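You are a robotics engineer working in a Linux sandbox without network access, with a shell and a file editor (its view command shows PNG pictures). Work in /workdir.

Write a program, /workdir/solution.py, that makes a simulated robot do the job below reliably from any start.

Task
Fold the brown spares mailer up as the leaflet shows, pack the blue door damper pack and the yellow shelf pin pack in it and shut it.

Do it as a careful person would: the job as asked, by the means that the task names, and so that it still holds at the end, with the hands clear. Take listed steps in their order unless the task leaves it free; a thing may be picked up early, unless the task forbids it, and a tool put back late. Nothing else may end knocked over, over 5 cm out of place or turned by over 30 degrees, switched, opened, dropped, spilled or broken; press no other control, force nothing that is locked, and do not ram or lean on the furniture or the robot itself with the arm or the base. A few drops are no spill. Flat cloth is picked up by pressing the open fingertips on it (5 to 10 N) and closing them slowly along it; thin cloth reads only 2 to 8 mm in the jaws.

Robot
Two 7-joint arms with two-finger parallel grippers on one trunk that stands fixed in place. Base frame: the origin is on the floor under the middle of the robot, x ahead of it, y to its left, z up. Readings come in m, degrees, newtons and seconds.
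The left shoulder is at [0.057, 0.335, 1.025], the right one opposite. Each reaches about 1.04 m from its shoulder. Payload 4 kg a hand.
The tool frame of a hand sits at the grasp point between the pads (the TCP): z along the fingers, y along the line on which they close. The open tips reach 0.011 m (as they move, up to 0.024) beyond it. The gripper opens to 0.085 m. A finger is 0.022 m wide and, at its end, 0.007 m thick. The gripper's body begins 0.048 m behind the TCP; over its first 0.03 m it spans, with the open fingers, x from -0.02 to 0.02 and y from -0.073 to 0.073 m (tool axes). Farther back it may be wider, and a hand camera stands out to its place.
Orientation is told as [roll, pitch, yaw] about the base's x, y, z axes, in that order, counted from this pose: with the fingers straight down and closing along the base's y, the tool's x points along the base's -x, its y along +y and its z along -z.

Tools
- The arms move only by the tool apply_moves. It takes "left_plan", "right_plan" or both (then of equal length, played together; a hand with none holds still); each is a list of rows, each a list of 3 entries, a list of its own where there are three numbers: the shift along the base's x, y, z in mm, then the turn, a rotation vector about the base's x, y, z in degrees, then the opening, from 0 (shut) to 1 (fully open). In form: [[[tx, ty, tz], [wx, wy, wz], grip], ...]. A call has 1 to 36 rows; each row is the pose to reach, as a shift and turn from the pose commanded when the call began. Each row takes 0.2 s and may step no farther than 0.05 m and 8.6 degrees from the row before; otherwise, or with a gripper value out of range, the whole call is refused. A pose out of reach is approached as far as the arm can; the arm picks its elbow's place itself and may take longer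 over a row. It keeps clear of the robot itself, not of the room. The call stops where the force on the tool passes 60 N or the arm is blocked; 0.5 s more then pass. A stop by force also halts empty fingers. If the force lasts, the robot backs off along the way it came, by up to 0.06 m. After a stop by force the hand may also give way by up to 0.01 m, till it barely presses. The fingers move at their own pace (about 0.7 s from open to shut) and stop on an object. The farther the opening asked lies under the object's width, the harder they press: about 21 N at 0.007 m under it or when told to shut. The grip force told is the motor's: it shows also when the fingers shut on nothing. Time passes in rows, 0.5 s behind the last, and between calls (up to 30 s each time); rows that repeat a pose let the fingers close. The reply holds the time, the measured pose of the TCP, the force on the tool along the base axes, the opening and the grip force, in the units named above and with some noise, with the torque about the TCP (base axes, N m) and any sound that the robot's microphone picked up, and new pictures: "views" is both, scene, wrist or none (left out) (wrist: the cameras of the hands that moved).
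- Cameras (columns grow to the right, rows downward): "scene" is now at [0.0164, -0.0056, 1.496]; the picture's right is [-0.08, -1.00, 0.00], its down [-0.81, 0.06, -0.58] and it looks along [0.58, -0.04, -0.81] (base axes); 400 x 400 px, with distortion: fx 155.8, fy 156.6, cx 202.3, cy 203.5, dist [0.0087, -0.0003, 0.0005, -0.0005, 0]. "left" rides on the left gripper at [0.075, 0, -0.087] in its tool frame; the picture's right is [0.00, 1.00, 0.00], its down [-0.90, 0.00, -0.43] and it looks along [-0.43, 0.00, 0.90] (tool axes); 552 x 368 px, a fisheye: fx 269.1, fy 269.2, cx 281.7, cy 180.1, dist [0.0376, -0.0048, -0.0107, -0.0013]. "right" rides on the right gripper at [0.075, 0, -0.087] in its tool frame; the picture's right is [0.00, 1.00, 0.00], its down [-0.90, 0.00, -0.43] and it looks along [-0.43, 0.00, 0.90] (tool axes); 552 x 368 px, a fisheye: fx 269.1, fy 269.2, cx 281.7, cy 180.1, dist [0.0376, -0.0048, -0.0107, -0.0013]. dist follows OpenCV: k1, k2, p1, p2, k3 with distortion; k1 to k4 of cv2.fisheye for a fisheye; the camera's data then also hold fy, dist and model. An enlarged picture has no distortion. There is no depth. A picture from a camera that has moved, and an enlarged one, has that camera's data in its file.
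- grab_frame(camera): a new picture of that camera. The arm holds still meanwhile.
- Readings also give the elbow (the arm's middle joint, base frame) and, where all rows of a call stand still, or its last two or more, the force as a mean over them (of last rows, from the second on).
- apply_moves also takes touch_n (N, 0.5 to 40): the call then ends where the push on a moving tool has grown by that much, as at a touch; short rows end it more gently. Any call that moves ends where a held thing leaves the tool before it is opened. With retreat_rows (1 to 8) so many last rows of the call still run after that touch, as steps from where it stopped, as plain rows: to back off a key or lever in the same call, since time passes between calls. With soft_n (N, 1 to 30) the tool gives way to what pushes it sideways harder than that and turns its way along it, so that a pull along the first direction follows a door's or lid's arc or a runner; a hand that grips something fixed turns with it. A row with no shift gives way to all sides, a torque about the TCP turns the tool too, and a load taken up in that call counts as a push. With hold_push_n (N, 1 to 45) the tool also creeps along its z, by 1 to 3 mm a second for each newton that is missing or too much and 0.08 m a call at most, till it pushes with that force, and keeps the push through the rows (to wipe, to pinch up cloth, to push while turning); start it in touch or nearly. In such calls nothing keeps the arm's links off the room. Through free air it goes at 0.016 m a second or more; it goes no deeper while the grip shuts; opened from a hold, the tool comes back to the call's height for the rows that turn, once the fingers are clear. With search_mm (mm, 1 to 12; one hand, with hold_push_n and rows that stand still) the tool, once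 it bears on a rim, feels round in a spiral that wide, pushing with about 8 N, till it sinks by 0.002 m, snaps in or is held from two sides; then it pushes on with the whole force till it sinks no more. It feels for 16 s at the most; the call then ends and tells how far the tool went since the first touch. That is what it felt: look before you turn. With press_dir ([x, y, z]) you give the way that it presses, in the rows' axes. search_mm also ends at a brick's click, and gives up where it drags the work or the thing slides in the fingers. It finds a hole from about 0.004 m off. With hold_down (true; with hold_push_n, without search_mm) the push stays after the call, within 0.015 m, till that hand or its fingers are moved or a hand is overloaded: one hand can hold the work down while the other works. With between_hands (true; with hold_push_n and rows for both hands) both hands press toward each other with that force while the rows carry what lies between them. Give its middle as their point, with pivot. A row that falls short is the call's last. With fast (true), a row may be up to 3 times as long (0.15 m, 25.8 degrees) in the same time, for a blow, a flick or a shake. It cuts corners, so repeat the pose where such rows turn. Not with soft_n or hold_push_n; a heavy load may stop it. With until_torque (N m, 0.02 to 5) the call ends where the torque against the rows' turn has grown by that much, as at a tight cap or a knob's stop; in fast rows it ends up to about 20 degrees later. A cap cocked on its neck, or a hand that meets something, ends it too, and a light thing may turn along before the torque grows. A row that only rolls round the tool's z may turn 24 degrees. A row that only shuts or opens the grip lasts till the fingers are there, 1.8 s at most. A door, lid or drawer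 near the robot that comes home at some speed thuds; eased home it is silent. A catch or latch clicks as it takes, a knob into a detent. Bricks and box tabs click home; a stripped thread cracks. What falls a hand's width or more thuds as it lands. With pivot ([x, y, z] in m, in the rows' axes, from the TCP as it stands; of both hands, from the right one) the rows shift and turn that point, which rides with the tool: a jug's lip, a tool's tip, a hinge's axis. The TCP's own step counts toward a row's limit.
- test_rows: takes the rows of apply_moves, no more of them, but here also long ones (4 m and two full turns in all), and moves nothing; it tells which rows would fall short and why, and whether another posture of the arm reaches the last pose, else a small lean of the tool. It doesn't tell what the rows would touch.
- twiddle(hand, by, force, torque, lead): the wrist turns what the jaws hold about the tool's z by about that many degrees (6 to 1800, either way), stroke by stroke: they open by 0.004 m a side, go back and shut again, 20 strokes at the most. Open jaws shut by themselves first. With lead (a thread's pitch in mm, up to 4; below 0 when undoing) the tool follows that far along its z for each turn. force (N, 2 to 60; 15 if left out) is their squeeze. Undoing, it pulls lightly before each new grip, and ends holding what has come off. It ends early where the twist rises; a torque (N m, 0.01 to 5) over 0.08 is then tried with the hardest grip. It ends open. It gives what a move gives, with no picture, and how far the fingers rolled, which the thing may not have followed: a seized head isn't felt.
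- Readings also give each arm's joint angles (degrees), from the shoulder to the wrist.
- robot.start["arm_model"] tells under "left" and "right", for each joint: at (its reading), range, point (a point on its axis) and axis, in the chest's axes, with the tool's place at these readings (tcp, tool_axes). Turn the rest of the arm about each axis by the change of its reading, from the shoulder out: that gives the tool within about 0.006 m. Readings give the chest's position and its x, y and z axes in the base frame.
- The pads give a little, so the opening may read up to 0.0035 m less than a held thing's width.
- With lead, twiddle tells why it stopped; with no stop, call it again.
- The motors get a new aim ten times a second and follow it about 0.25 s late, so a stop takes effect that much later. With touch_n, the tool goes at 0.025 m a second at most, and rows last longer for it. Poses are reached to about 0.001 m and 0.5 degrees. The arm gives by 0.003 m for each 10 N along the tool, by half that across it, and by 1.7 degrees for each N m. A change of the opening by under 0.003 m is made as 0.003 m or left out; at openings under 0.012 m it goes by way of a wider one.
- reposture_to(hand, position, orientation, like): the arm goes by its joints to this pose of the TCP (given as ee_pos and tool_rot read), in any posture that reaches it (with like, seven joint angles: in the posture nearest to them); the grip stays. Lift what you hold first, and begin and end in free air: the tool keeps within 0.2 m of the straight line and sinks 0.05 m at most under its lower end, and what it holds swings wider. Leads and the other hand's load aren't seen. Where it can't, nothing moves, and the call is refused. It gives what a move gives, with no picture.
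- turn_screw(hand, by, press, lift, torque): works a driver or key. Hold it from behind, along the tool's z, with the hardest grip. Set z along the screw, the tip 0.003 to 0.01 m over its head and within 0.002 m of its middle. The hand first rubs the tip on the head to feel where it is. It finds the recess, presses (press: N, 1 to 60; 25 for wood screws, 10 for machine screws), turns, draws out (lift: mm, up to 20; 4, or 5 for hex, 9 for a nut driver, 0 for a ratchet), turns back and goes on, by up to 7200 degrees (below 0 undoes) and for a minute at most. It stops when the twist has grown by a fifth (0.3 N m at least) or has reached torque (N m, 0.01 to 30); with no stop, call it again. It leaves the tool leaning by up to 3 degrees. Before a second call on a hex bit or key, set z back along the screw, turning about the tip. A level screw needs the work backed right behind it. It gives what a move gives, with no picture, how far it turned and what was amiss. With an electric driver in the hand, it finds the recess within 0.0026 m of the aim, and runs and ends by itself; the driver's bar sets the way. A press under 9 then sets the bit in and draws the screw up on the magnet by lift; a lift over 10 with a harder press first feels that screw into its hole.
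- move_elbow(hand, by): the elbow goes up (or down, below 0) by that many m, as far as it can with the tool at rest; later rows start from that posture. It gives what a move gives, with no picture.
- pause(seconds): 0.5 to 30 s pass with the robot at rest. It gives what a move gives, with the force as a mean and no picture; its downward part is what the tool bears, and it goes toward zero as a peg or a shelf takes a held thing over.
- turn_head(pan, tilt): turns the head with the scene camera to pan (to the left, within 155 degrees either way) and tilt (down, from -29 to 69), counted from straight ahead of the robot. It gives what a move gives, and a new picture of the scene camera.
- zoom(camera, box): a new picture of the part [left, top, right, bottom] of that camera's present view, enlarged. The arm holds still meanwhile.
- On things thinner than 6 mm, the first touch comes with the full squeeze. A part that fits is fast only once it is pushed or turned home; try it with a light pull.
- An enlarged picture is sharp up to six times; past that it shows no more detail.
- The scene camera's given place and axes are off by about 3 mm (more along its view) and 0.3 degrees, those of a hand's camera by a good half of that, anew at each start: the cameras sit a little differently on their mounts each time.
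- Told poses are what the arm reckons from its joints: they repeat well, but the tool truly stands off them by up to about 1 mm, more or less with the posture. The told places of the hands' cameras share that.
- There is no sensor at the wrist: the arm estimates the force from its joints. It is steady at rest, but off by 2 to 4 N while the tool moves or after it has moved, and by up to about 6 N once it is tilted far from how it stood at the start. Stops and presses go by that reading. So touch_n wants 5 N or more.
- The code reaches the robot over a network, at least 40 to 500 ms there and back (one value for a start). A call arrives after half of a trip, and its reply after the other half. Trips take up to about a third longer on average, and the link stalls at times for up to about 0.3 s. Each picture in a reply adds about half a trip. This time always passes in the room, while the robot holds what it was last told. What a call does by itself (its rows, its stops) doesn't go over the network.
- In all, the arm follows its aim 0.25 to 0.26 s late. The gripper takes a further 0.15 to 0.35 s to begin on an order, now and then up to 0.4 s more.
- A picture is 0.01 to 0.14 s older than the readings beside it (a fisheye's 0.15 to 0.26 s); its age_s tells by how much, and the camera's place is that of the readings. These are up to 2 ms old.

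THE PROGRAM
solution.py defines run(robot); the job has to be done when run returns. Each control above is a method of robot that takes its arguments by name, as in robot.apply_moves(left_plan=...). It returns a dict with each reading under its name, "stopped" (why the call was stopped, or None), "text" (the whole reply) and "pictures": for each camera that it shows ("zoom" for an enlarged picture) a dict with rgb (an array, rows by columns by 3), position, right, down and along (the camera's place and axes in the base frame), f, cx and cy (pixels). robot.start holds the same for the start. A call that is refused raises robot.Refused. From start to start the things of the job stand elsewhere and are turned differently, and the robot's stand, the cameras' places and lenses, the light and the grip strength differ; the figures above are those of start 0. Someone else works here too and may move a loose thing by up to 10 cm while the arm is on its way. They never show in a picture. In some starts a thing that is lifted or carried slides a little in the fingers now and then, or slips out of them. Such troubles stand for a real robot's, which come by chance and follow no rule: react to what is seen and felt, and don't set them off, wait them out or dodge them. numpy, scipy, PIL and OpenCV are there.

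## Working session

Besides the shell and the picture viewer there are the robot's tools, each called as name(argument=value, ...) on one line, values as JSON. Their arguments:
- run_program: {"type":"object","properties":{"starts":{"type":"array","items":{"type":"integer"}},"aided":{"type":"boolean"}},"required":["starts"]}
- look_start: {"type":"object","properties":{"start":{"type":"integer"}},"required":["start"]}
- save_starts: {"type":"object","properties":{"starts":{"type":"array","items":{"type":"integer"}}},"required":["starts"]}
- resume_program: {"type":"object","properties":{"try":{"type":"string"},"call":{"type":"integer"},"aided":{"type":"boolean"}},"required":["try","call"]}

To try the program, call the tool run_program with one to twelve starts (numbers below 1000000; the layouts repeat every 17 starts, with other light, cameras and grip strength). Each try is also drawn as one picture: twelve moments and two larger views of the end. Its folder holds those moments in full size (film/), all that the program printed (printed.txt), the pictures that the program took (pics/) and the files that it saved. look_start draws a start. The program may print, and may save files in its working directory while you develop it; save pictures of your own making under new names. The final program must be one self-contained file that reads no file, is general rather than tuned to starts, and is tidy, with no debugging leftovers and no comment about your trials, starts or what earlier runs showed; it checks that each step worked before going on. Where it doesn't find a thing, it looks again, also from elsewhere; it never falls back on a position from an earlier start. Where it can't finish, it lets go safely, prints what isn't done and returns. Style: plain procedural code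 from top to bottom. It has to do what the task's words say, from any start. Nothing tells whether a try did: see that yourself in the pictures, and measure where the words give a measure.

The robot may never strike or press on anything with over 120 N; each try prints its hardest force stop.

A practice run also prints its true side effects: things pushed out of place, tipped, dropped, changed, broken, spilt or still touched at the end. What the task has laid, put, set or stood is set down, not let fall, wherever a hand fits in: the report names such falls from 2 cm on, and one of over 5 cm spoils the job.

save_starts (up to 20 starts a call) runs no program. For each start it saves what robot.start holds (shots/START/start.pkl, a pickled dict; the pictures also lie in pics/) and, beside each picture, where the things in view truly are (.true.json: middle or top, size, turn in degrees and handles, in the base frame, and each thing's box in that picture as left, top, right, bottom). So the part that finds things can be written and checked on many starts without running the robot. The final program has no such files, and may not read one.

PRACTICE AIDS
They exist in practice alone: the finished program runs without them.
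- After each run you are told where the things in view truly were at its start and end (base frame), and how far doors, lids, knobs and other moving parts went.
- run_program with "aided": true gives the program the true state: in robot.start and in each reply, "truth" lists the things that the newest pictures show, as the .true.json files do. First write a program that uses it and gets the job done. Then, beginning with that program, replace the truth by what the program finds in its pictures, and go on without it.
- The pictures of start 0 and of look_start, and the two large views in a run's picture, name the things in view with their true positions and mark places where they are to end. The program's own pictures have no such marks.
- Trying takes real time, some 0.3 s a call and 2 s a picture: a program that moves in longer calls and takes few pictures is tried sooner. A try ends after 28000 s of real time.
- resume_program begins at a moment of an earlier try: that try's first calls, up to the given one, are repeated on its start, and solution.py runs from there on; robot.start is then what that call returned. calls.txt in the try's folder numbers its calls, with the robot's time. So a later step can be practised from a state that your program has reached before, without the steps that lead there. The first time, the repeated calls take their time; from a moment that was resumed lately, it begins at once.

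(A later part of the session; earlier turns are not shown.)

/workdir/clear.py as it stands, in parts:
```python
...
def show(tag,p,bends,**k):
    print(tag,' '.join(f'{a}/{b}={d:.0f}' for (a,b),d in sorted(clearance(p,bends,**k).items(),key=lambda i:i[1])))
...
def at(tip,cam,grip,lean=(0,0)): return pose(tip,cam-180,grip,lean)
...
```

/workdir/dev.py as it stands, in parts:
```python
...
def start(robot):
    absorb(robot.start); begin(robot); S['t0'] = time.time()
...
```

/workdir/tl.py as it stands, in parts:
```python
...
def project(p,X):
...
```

View /workdir/runs/030_start16/film.png

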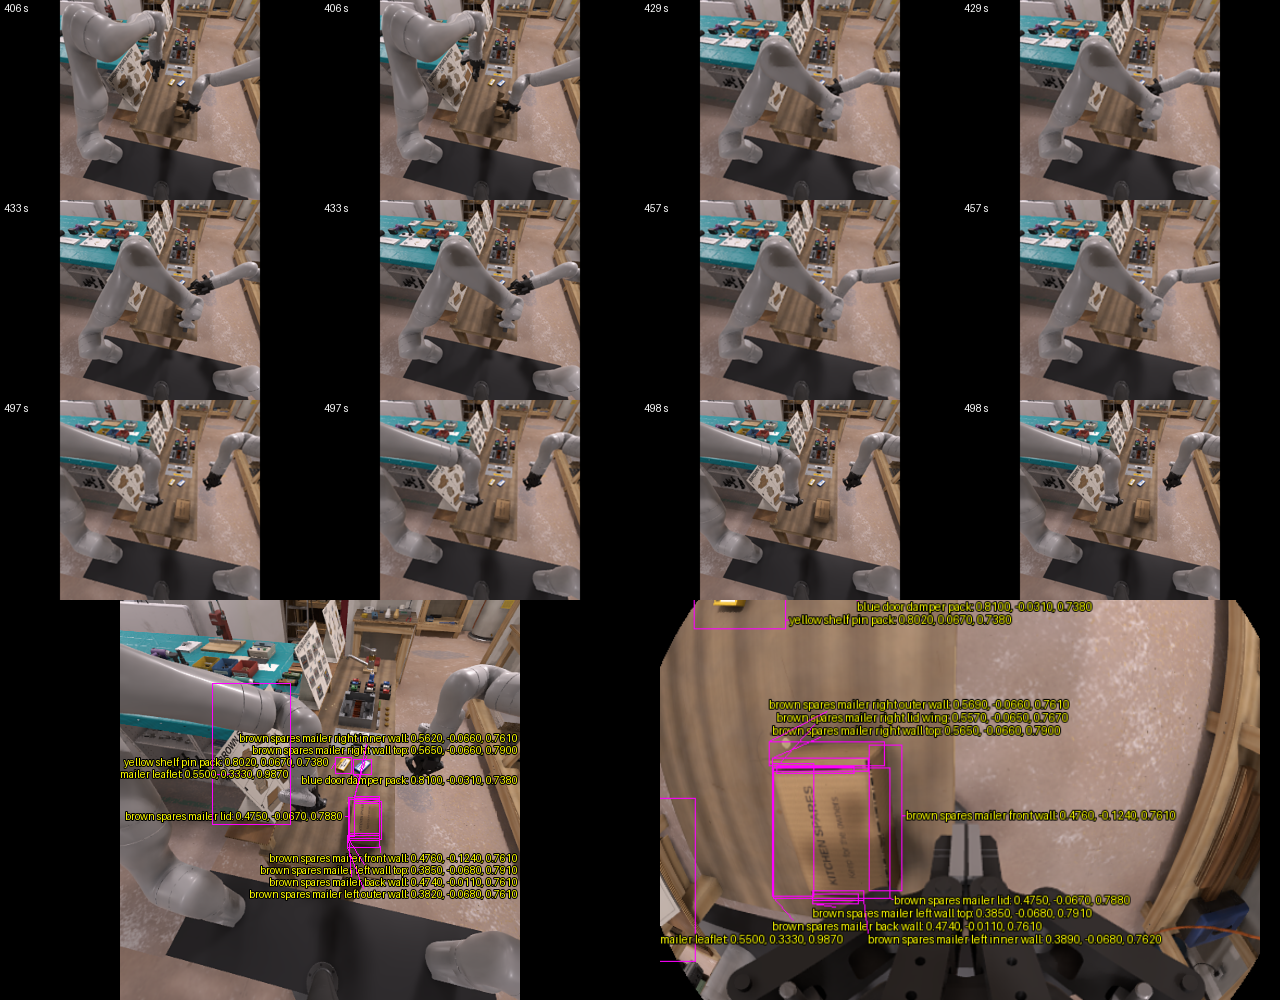

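```bash
cd /workdir; head -8 runs/030*/printed.txt; cat e7.py e8.py e9.py e10.py; cat clear.py; cat ortho.py tl.py
```

```text
guide (0, 90, 0, 36) 38 t=438 r:[-39.3  10.4 172.1] F[-0.7  0.6  3.4] BW=90 FW=90 LFE=90 LIW=96 LLW=93 LOW=90 LWT=83 lid=2 RIW=87 RLW=90 RWT=92 TF=89 [474, -66, 731] 1.0 0
guide (20, 100, 0, 36) 41 t=441 r:[ -7.9  10.1 147.8] F[ 0.4 -0.7  5. ] BW=91 FW=90 LFE=90 LIW=96 LLW=93 LOW=90 LWT=83 lid=19 RIW=87 RLW=90 RWT=92 TF=100 [474, -66, 731] 1.0 0
guide (40, 100, 6, 32) 41 t=444 r:[ 15.4  10.4 124.2] F[-0.2  0.2  4.6] BW=91 FW=90 LFE=90 LIW=96 LLW=93 LOW=90 LWT=83 lid=37 RIW=87 RLW=90 RWT=92 TF=102 [475, -66, 731] 1.0 0
guide (50, 104, 10) 41 t=446 r:[ 22.4  10.6 109.2] F[ 0.6 -1.5  3.6] FW=90 LFE=90 LIW=96 LLW=93 LOW=90 LWT=83 lid=47 RFE=90 RIW=87 RLW=90 RWT=92 TF=105 [475, -66, 731] 1.0 0
guide (56, 110, 12) 41 t=447 r:[24.  10.8 98.5] F[ 1.3 -0.1  6. ] FW=90 LFE=90 LIW=96 LLW=93 LOW=90 LWT=83 lid=55 RFE=90 RIW=87 RLW=90 RWT=92 TF=110 [475, -66, 731] 1.0 0
guide (62, 110, 15) 45 t=449 r:[25.4 10.6 88.8] F[ 2.4 -1.6  4.8] FW=90 LFE=90 LIW=96 LLW=93 LOW=90 LWT=83 lid=60 RFE=90 RIW=87 RLW=90 RWT=92 TF=109 [475, -66, 731] 1.0 0
guide (68, 110, 15) 52 t=451 r:[25.1 10.5 79.3] F[ 1.7 -0.3  5.3] FW=90 LFE=90 LIW=96 LLW=93 LOW=90 LWT=83 lid=66 RFE=90 RIW=87 RLW=90 RWT=92 TF=107 [475, -66, 731] 1.0 0
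guide (73, 108, 15) 59 t=453 r:[22.7 10.1 70.4] F[2.8 0.5 4.3] FW=90 LFE=90 LIW=96 LLW=93 LOW=90 LWT=83 lid=72 RFE=90 RIW=87 RLW=90 RWT=92 TF=105 [475, -66, 731] 1.0 0

def run(robot):
    start(robot); S['table'] = 730
    lf = np.array(T['mailer leaflet']['centre']) * 1000; edge = lf[1] - 530; cx = 460
    move(left=[pose([450, edge + 330, 950], 180, 0)], right=[pose([450, edge + 30, 950], -180, 0)])
    slide(true_box(), np.array([cx - 10, edge + 62, 0]))
    wide(); use_frame(true_box(), 0)
    front_wall()
    wide(); box = true_box()
    carry(box, np.array([cx, edge + 80, 180]), -180 + box[2], True)
    wide(); use_frame(true_box(), 180)
    back_wall()
    wide(); box = true_box(); box[2] %= 360
    move(right=[pose([box[0], box[1] + 56, 990], -180, 0.55)])
    carry(box, np.array([480, edge + 150, 90]), box[2] - 360)
    wide(); rep('end')
    print(time.time() - S['t0'])

def run(robot):
    start(robot); S['table'] = 730; edge = -197
    wide(); use_frame(true_box(), 180)
    back_wall()
    wide(); box = true_box(); box[2] %= 360
    move(right=[pose([box[0], box[1] + 56, 990], -180, 0.55)])
    carry(box, np.array([480, edge + 150, 90]), box[2] - 360)
    wide(); use_frame(true_box(), 90); S['front'] = 1
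    move(right=[at([200, 60, 120], -180, 0, (20, 0))], left=[at([-160, 0, 170], 270, 0)])
    move(left=[hold_floor(110), hold_floor(12)], right=[at([220, 60, 60], -180, 0, (52, 0))])
    move(left=[hold_floor(-9)], step=6); rep('hold', 'left')
    ear(1); ear(-1)
    flap()
    print(time.time() - S['t0'])

def run(robot):
    start(robot); S['table'] = 730; edge = -197
    wide(); S['box'] = true_box(); use_frame(true_box(), 90); side = -1
    move(right=[on_box('right', [200, -60, 120], -90, 0, (20, 0), side)], left=[on_box('left', [-200, -70, 170], 180, 0.4, (0, 0), side)])
    clamp(side)
    ear(side, 1); ear(side, -1); nudge(side)
    flap(side)
    unclamp(side)
    print(time.time() - S['t0'])

def run(robot):
    start(robot); S['table'] = 730; edge = -197
    wide(); S['box'] = true_box(); use_frame(true_box(), 90); side = -1
    seat(side); print(S['reply'].keys())
    carry(np.array([470, edge + 150, -90]))
    wide(); S['box'] = true_box(); use_frame(true_box(), -90); side = 1
    move(right=[on_box('right', [200, -60, 120], -90, 0, (20, 0), side)], left=[on_box('left', [-200, -70, 170], 180, 0.4, (0, 0), side)])
    clamp(side)
    ear(side, 1); ear(side, -1); nudge(side)
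    flap(side)
    unclamp(side)
    move(right=[on_box('right', [220, -60, 160], -90, 0, (0, 0), side)])
    wide(); snap((0, 0, 60), 170); rep('end')
    print(time.time() - S['t0'])
exec(open('/workdir/lib.py').read()); exec(open('/workdir/model.py').read())
np.set_printoptions(precision=1, suppress=True, linewidth=200)
def boxpts(x0,x1,prof,d=2.5):
    """prof: closed polygon in (y,b); extruded along x"""
    out=[]; prof=np.array(prof,float)
    for a,b in zip(prof,np.roll(prof,-1,0)):
        n=int(np.linalg.norm(b-a)/d)+1
        for t in np.arange(n)/n:
            p=a+(b-a)*t
            for x in np.linspace(x0,x1,int((x1-x0)/d/1.5)+2): out.append((x,p[0],p[1]))
    return np.array(out)
from functools import lru_cache
@lru_cache(200)
def hand_parts(grip):
    g=grip*42.5; iy=g+7.7; th=np.arccos((iy-12.7)/57.15); iz=61.4+57.15*np.sin(th); tipz=iz+44.5
    d=th-np.radians(48.8)
    cy,cb=iy+17.9,50.7; oy,ob=30.6+31.7*np.cos(d-.12),tipz-54.9-31.7*np.sin(d-.12)
    P={}
    for s in (1,-1):
        P[f'tip{s:+d}']=boxpts(-11,11,[(s*g,0),(s*(g+7),0),(s*(g+13),8),(s*(g+13),38),(s*g,38)])
        P[f'link{s:+d}']=np.vstack([boxpts(-14,14,[(s*(g+13),34),(s*(cy+4),cb-4),(s*(oy+6),ob-3),(s*(oy+3),ob+6),(s*30,tipz-48),(s*(g+3),44)]),
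             boxpts(-19.5,19.5,[(s*(iy-5),40),(s*(iy+5),40),(s*18,tipz-61),(s*8,tipz-61)])])
    b0=tipz-63
    cyl=lambda r,b1,b2:np.array([(r*np.cos(a),r*np.sin(a),b) for a in np.linspace(0,6.28,70) for b in np.arange(b1,b2,4)])
    P['body']=np.vstack([boxpts(-30,30,[(-38,b0-8),(38,b0-8),(38,b0+30),(-38,b0+30)]),cyl(38,b0+15,b0+70),cyl(48,b0+70,b0+220)])
    P['plug']=boxpts(-57,-35,[(-27,b0),(27,b0),(27,b0+50),(-27,b0+50)])
    P['cam']=boxpts(40,98,[(-22,b0),(22,b0),(22,b0+50),(-22,b0+50)])
    return P
def world_parts(p):
    _,ax=tool_of(p)
    return {n:p[:3]+(v*[1,1,-1])@ax.T for n,v in hand_parts(round(float(p[6]),2)).items()}
def poly_dist(q,poly):
    poly=np.array(poly,float); a=poly; b=np.roll(poly,-1,0); e=b-a
    w=q[:,None]-a; t=np.clip((w*e).sum(2)/np.maximum((e*e).sum(1),1e-9),0,1)
    d=np.linalg.norm(w-t[...,None]*e,axis=2).min(1)
    cr=((a[:,1]>q[:,1:2])!=(b[:,1]>q[:,1:2]))&(q[:,0:1]<a[:,0]+e[:,0]*(q[:,1:2]-a[:,1])/np.where(e[:,1]==0,1e-9,e[:,1]))
    return np.where(cr.sum(1)%2==1,0,d)
def clearance(p,bends,box=(0,0,0),table=0,limit=8,edge=None):
    out={}; pl=folded(bends)
    for hn,pts in world_parts(p).items():
        if edge is not None:
            on=pts[pts[:,1]>edge]
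            if len(on) and on[:,2].min()-table<limit: out[hn,'bench']=on[:,2].min()-table
        loc=(pts-[box[0],box[1],table])@Rotation.from_euler('z',box[2],degrees=True).as_matrix()
        for n,(R,t) in pl.items():
            f=(loc-t)@R; h=np.maximum(np.abs(f[:,2]-1.5)-1.5,0); m=h<limit
            if not m.any(): continue
            d=np.hypot(poly_dist(f[m,:2],PANELS[n][3]),h[m]).min()
            if d<limit: out[hn,n if isinstance(n,str) else f'{n[0]}{n[1]:+d}']=d
    return out
def between(p,q):
    from scipy.spatial import cKDTree
    A=world_parts(p); B=world_parts(q); best=(1e9,)
    for b,v in B.items():
        t=cKDTree(v)
        for a,u in A.items(): best=min(best,(round(t.query(u)[0].min(),1),a,b))
    return best
def show(tag,p,bends,**k):
    print(tag,' '.join(f'{a}/{b}={d:.0f}' for (a,b),d in sorted(clearance(p,bends,**k).items(),key=lambda i:i[1])))
def along(tag,ps,bends,n=5,**k):
    for i,(a,b) in enumerate(zip(ps,ps[1:])):
        w={}
        for t in np.linspace(0,1,n):
            for key,d in clearance(a+(b-a)*t,bends,**k).items(): w[key]=min(w.get(key,99),d)
        print(tag,i,' '.join(f'{a}/{b}={d:.0f}' for (a,b),d in sorted(w.items(),key=lambda i:i[1])))

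def at(tip,cam,grip,lean=(0,0)): return pose(tip,cam-180,grip,lean)
def L(m,az): return (m*np.cos(np.radians(az)),m*np.sin(np.radians(az)))
import pickle,numpy as np,cv2,sys
from tl import project
ims=[]
for s in (16,0,6,7):
    st=pickle.load(open(f'shots/{s}/start.pkl','rb')); p=st['pictures']['scene']
    xs=np.arange(1.05,-0.05,-0.002); ys=np.arange(0.5,-0.5,-0.002)
    X=np.stack(np.meshgrid(xs,ys,indexing='ij')+[np.full((len(xs),len(ys)),0.73)] if isinstance(np.meshgrid(xs,ys),list) else [*np.meshgrid(xs,ys,indexing='ij'),np.full((len(xs),len(ys)),0.73)],-1)
    uv=project(p,X.reshape(-1,3)).reshape(len(xs),len(ys),2).astype(np.float32)
    im=cv2.remap(p['rgb'],uv[...,0],uv[...,1],cv2.INTER_CUBIC)
    for x in np.arange(0,1.01,0.1):
        r=int(round((1.05-x)/0.002)); im[r,::6]=(0,255,255); cv2.putText(im,f'{x:.1f}',(2,r),0,0.4,(0,255,255))
    for y in np.arange(-0.4,0.41,0.1):
        c=int(round((0.5-y)/0.002)); im[::6,c]=(0,255,255); cv2.putText(im,f'{y:.1f}',(c,12),0,0.35,(0,255,255))
    ims.append(im)
cv2.imwrite('pics/s.png',np.vstack([np.hstack(ims[:2]),np.hstack(ims[2:])])[...,::-1])
import numpy as np, cv2, pickle
def project(p,X):
    d=np.asarray(X,float)-p['position']; x=d@p['right']; y=d@p['down']; z=d@p['along']
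    fy=p.get('fy',p['f'])
    if p.get('model')=='fisheye':
        r=np.hypot(x,y)+1e-12; t=np.arctan2(r,z); k=p['dist']
        td=t*(1+k[0]*t**2+k[1]*t**4+k[2]*t**6+k[3]*t**8); a=td*x/r; b=td*y/r
    else:
        z=np.maximum(z,1e-6); a=x/z; b=y/z
        if p.get('model')=='radial':
            k=p['dist']; r2=a*a+b*b; s=1+k[0]*r2+k[1]*r2*r2+k[4]*r2**3
            a,b=a*s+2*k[2]*a*b+k[3]*(r2+2*a*a), b*s+k[2]*(r2+2*b*b)+2*k[3]*a*b
    return np.stack([p['cx']+p['f']*a,p['cy']+fy*b],-1)
```

```bash
cd /workdir; python3 - <<'EOF'
import json,pickle,numpy as np,cv2
from tl import project
ims=[]
for s in range(17):
    T={}
    for c in ('scene','left','right'):
        try:
            for x in json.load(open(f'shots/{s}/pics/000_{c}.true.json'))['things']: T[x['name']]=x
        except Exception as e: pass
    st=pickle.load(open(f'shots/{s}/start.pkl','rb'))
    m=T['brown spares mailer']; l=T.get('mailer leaflet',{})
    pk=[(n[0],np.round(np.array(t['centre'])*1000).astype(int).tolist(),t['yaw'],t['size']) for n,t in T.items() if 'pack' in n]
    oth=[n for n in T if 'mailer' not in n and 'pack' not in n]
    print(s,m['centre'],m['size'],m['yaw'],l.get('centre'),l.get('yaw'),[p[:3] for p in pk],oth,'L',np.round(np.array(st['left_ee_pos'])*1000).astype(int),'R',np.round(np.array(st['right_ee_pos'])*1000).astype(int),st['head pan, tilt'], st['chest position'][2])
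    p=st['pictures']['scene']
    xs=np.arange(1.05,0.15,-0.003); ys=np.arange(0.45,-0.45,-0.003)
    X=np.stack([*np.meshgrid(xs,ys,indexing='ij'),np.full((len(xs),len(ys)),0.73)],-1)
    uv=project(p,X.reshape(-1,3)).reshape(len(xs),len(ys),2).astype(np.float32)
    im=cv2.remap(p['rgb'],uv[...,0],uv[...,1],cv2.INTER_CUBIC)[:300,:300].copy(); cv2.putText(im,str(s),(2,14),0,0.5,(0,255,255)); ims.append(im)
ims+= [np.zeros_like(ims[0])]*(18-len(ims))
cv2.imwrite('pics/s.png',np.vstack([np.hstack(ims[i:i+6]) for i in range(0,18,6)])[...,::-1])
EOF
```

```text
0 [0.6, -0.11, 0.731] [0.186, 0.113, 0.003] 71.0 [0.539, 0.235, 0.987] 0.0 [('b', [825, -97, 738], 65.0), ('y', [783, 115, 738], -158.0)] [] L [ 333  546 1072] R [ 524 -344 1015] [-4.4, 54.6] 1.0247
1 [0.53, 0.034, 0.731] [0.186, 0.113, 0.003] -71.0 [0.55, 0.334, 0.987] 0.0 [('b', [833, -117, 738], 18.0), ('y', [846, 63, 738], 117.0)] [] L [ 477  261 1073] R [ 487 -242 1024] [1.1, 43.8] 1.0249
2 [0.623, 0.029, 0.731] [0.186, 0.113, 0.003] 96.0 [0.612, 0.286, 0.987] -1.0 [('b', [779, -162, 738], 175.0), ('y', [853, 42, 738], -100.0)] [] L [ 517  166 1036] R [ 514 -176 1028] [6.4, 51.4] 1.0249
3 [0.582, -0.048, 0.731] [0.186, 0.113, 0.003] -16.0 [0.55, 0.234, 0.987] 0.0 [('b', [830, 78, 738], -4.0), ('y', [820, -178, 738], 151.0)] [] L [ 443  120 1064] R [ 543 -261  979] [-7.3, 53.4] 1.0248
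4 [0.504, -0.046, 0.731] [0.186, 0.113, 0.003] 13.0 [0.55, 0.334, 0.987] 0.0 [('b', [808, -115, 738], 9.0), ('y', [727, 120, 738], 38.0)] [] L [ 435  151 1070] R [ 518 -296 1001] [5.8, 53.9] 1.025
5 [0.511, -0.056, 0.731] [0.186, 0.113, 0.003] 135.0 [0.55, 0.284, 0.987] 0.0 [('b', [797, -145, 738], -73.0), ('y', [786, -5, 738], 80.0)] [] L [ 504  203 1016] R [ 488 -238  988] [-20.3, 53.2] 1.0247
6 [0.524, -0.053, 0.731] [0.186, 0.113, 0.003] -95.0 [0.65, 0.284, 0.987] 0.0 [('b', [915, 51, 738], 126.0), ('y', [811, 151, 738], -5.0)] [] L [402 222 974] R [ 525 -270  980] [-0.5, 44.9] 1.0248
7 [0.524, 0.092, 0.731] [0.186, 0.113, 0.003] 55.0 [0.55, 0.433, 0.987] 0.0 [('b', [856, 126, 738], -97.0), ('y', [768, -16, 738], 146.0)] [] L [ 498  344 1067] R [ 521 -154  970] [18.7, 55.4] 1.0249
8 [0.599, 0.074, 0.731] [0.186, 0.113, 0.003] 17.0 [0.6, 0.333, 0.987] 0.0 [('b', [819, -108, 738], -114.0), ('y', [895, 111, 738], 84.0)] [] L [ 464  282 1072] R [ 425 -177 1065] [-11.6, 55.3] 1.0248
9 [0.606, 0.016, 0.731] [0.186, 0.113, 0.003] 73.0 [0.65, 0.384, 0.987] 0.0 [('b', [826, -81, 738], 34.0), ('y', [908, 29, 738], -155.0)] [] L [ 428  168 1058] R [ 506 -198 1047] [9.9, 46.3] 1.0249
10 [0.556, -0.113, 0.731] [0.186, 0.113, 0.003] -2.0 [0.55, 0.333, 0.987] 0.0 [('b', [831, -11, 738], -137.0), ('y', [851, 165, 738], -56.0)] [] L [ 508  191 1006] R [ 425 -177 1064] [-12.3, 50.8] 1.0248
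11 [0.506, -0.071, 0.731] [0.186, 0.113, 0.003] -27.0 [0.55, 0.334, 0.987] 0.0 [('b', [767, -45, 738], 105.0), ('y', [730, 211, 738], 147.0)] [] L [ 491  234 1003] R [ 540 -302  975] [-7.4, 54.7] 1.025
12 [0.568, 0.017, 0.731] [0.186, 0.113, 0.003] -14.0 [0.539, 0.387, 0.987] 0.0 [('b', [812, -92, 738], 27.0), ('y', [820, 95, 738], -14.0)] [] L [ 510  186 1006] R [ 498 -217  969] [13.7, 48.5] 1.0247
13 [0.578, 0.009, 0.731] [0.186, 0.113, 0.003] 10.0 [0.6, 0.283, 0.987] 0.0 [('b', [873, -168, 738], 60.0), ('y', [896, 28, 738], 142.0)] [] L [ 504  203 1029] R [ 475 -265 1061] [-8.9, 51.9] 1.0247
14 [0.563, -0.078, 0.731] [0.186, 0.113, 0.003] 41.0 [0.6, 0.283, 0.987] 0.0 [('b', [837, -28, 738], -88.0), ('y', [885, 136, 738], 2.0)] [] L [ 505  199 1011] R [ 498 -219 1017] [7.4, 48.1] 1.0248
15 [0.563, 0.05, 0.731] [0.186, 0.113, 0.003] 30.0 [0.623, 0.333, 0.987] 1.0 [('b', [798, -58, 738], 166.0), ('y', [842, 105, 738], -152.0)] [] L [ 491  233 1069] R [ 518 -163 1002] [15.2, 58.1] 1.0246
16 [0.507, -0.06, 0.731] [0.186, 0.113, 0.003] 1.0 [0.55, 0.333, 0.987] 0.0 [('b', [810, -31, 738], -29.0), ('y', [802, 67, 738], -17.0)] [] L [ 518  165 1008] R [ 500 -213 1046] [12.0, 54.4] 1.0249
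```

View /workdir/pics/s.png

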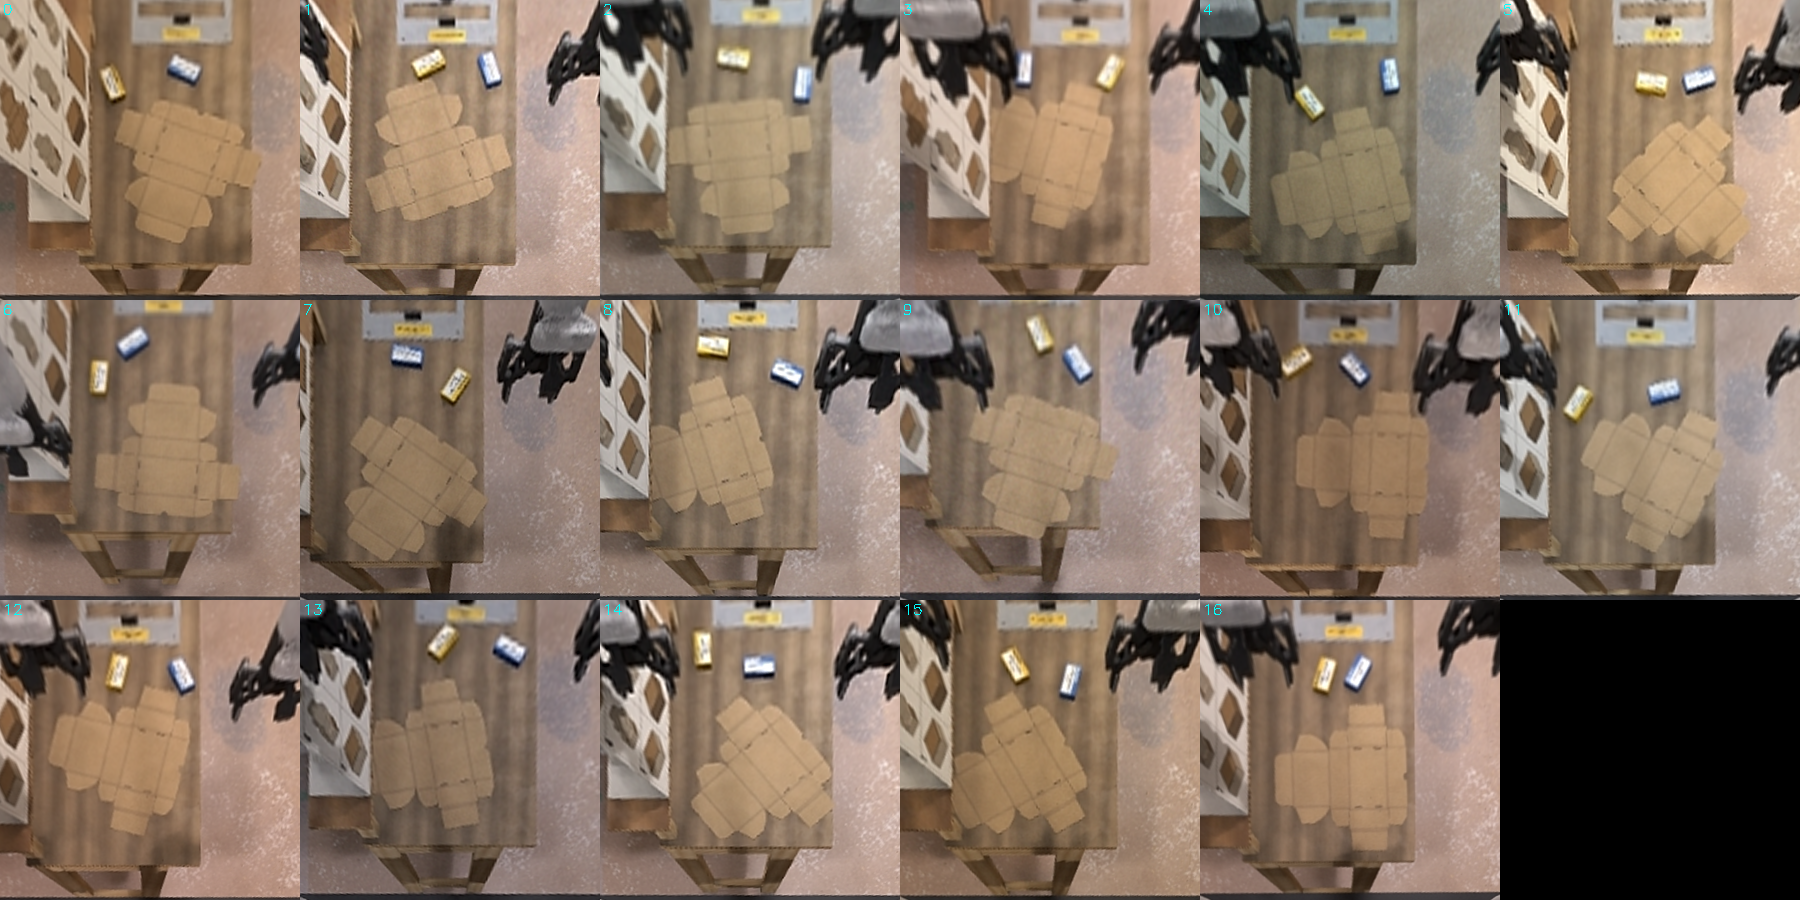

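```bash
cd /workdir; python3 - <<'EOF'
import pickle,numpy as np
st=pickle.load(open('shots/16/start.pkl','rb')); m=st['arm_model']['right']
print(m.keys()); 
J=m['joints'] if 'joints' in m else None
for j in J: print(j)
print(m['tcp'])
P=[np.array(j['point']) for j in J]
print([round(np.linalg.norm(P[a]-P[b]),4) for a,b in ((1,3),(3,5))], np.linalg.norm(P[5]-m['tcp']))
exec(open('clear.py').read())
B={'front':90,'back':90,'front ear':90,'back ear':90,'outer':90,'top':90,'inner':90,'wing':92,'tuck':50}
for x in (20,24,33):
  for g in (46,56):
    for lean in (12,15,18):
        show(f'x{x} g{g} l{lean}',at([x,4,9],-90,g/85,(0,-lean)),B,limit=12)
EOF
```

```text
dict_keys(['at', 'range', 'point', 'axis', 'slides', 'tcp', 'tool_axes'])Traceback (most recent call last):
  File "<stdin>", line 5, in <module>
TypeError: 'NoneType' object is not iterable
```

```bash
cd /workdir; python3 - <<'EOF'
import pickle,numpy as np
st=pickle.load(open('shots/16/start.pkl','rb')); m=st['arm_model']['right']
P=np.array(m['point']); A=np.array(m['axis']); print(P, m['range'], m['tcp'])
print([round(np.linalg.norm(P[a]-P[b]),4) for a,b in ((1,3),(3,5))], np.linalg.norm(P[5]-m['tcp']))
exec(open('clear.py').read())
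B={'front':90,'back':90,'front ear':90,'back ear':90,'outer':90,'top':90,'inner':90,'wing':92,'tuck':50}
for x in (20,24,33):
  for g in (46,56):
    for lean in (12,15,18):
        show(f'x{x} g{g} l{lean}',at([x,4,9],-90,g/85,(0,-lean)),B,limit=12)
EOF
```

```text
[[ 0.06   -0.33   -0.1284]
 [ 0.0584 -0.3351  0.    ]
 [ 0.1539 -0.3717  0.1839]
 [ 0.2482 -0.3973  0.3704]
 [ 0.4142 -0.2736  0.345 ]
 [ 0.5    -0.2131  0.3308]
 [ 0.5    -0.2128  0.1634]] [[-175.0, 175.0], [-126.0, 126.0], [-175.0, 175.0], [2.0, 145.0], [-175.0, 175.0], [-117.0, 117.0], [-175.0, 175.0]] [0.5001, -0.2127, 0.0213]
[np.float64(0.4208), np.float64(0.3145)] 0.30950027463638863
x20 g46 l12 body/tuck=3 tip+1/floor=4 tip-1/floor=4 link-1/inner+1=9 link-1/top+1=10 link-1/wing+1=11
x20 g46 l15 tip+1/floor=3 tip-1/floor=3 link-1/inner+1=9 link-1/top+1=10
x20 g46 l18 tip+1/floor=3 tip-1/floor=3 link-1/inner+1=8 link-1/top+1=9
x20 g56 l12 body/tuck=3 tip+1/floor=4 tip-1/floor=4 link-1/inner+1=5 link-1/top+1=6 link-1/front ear+1=10 link-1/wing+1=11 link-1/outer+1=12
x20 g56 l15 tip+1/floor=3 tip-1/floor=3 link-1/inner+1=5 link-1/top+1=6 link-1/front ear+1=10 link-1/outer+1=12
x20 g56 l18 tip+1/floor=3 tip-1/floor=3 link-1/inner+1=5 link-1/top+1=6 link-1/front ear+1=9 link-1/outer+1=11
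x24 g46 l12 body/tuck=3 tip+1/floor=4 tip-1/floor=4 link-1/inner+1=5 link-1/top+1=6 link-1/front ear+1=11 link-1/wing+1=11 link-1/outer+1=12
x24 g46 l15 tip+1/floor=3 tip-1/floor=3 link-1/inner+1=5 link-1/top+1=6 link-1/front ear+1=10 link-1/outer+1=11
x24 g46 l18 tip+1/floor=3 tip-1/floor=3 link-1/inner+1=4 link-1/top+1=5 link-1/front ear+1=9 link-1/outer+1=11
x24 g56 l12 link-1/inner+1=1 link-1/top+1=3 body/tuck=3 tip+1/floor=4 tip-1/floor=4 link-1/front ear+1=6 link-1/outer+1=8 link-1/wing+1=11
x24 g56 l15 link-1/inner+1=1 link-1/top+1=2 tip+1/floor=3 tip-1/floor=3 link-1/front ear+1=6 link-1/outer+1=8
x24 g56 l18 link-1/inner+1=1 link-1/top+1=2 tip+1/floor=3 tip-1/floor=3 link-1/front ear+1=5 link-1/outer+1=7
x33 g46 l12 link-1/top+1=0 link-1/inner+1=0 link-1/front ear+1=3 body/tuck=3 link-1/outer+1=3 tip+1/floor=4 tip-1/floor=4 body/wing+1=8 link-1/back ear+1=10 link-1/wing+1=12
x33 g46 l15 link-1/top+1=0 link-1/inner+1=0 link-1/front ear+1=2 link-1/outer+1=3 tip+1/floor=3 tip-1/floor=3 body/wing+1=8 link-1/back ear+1=11
x33 g46 l18 link-1/top+1=0 link-1/inner+1=0 link-1/front ear+1=1 link-1/outer+1=3 tip+1/floor=3 tip-1/floor=3 body/wing+1=9
x33 g56 l12 link-1/front ear+1=0 link-1/outer+1=0 link-1/top+1=0 link-1/inner+1=0 body/tuck=3 tip+1/floor=4 tip-1/floor=4 link-1/back ear+1=7 body/wing+1=8 tip-1/inner+1=11 link-1/wing+1=12
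x33 g56 l15 link-1/front ear+1=0 link-1/outer+1=0 link-1/top+1=0 link-1/inner+1=0 tip+1/floor=3 tip-1/floor=3 body/wing+1=8 link-1/back ear+1=8 tip-1/inner+1=11
x33 g56 l18 link-1/front ear+1=0 link-1/outer+1=0 link-1/top+1=0 link-1/inner+1=0 tip+1/floor=3 tip-1/floor=3 body/wing+1=9 link-1/back ear+1=10 tip-1/inner+1=11
```

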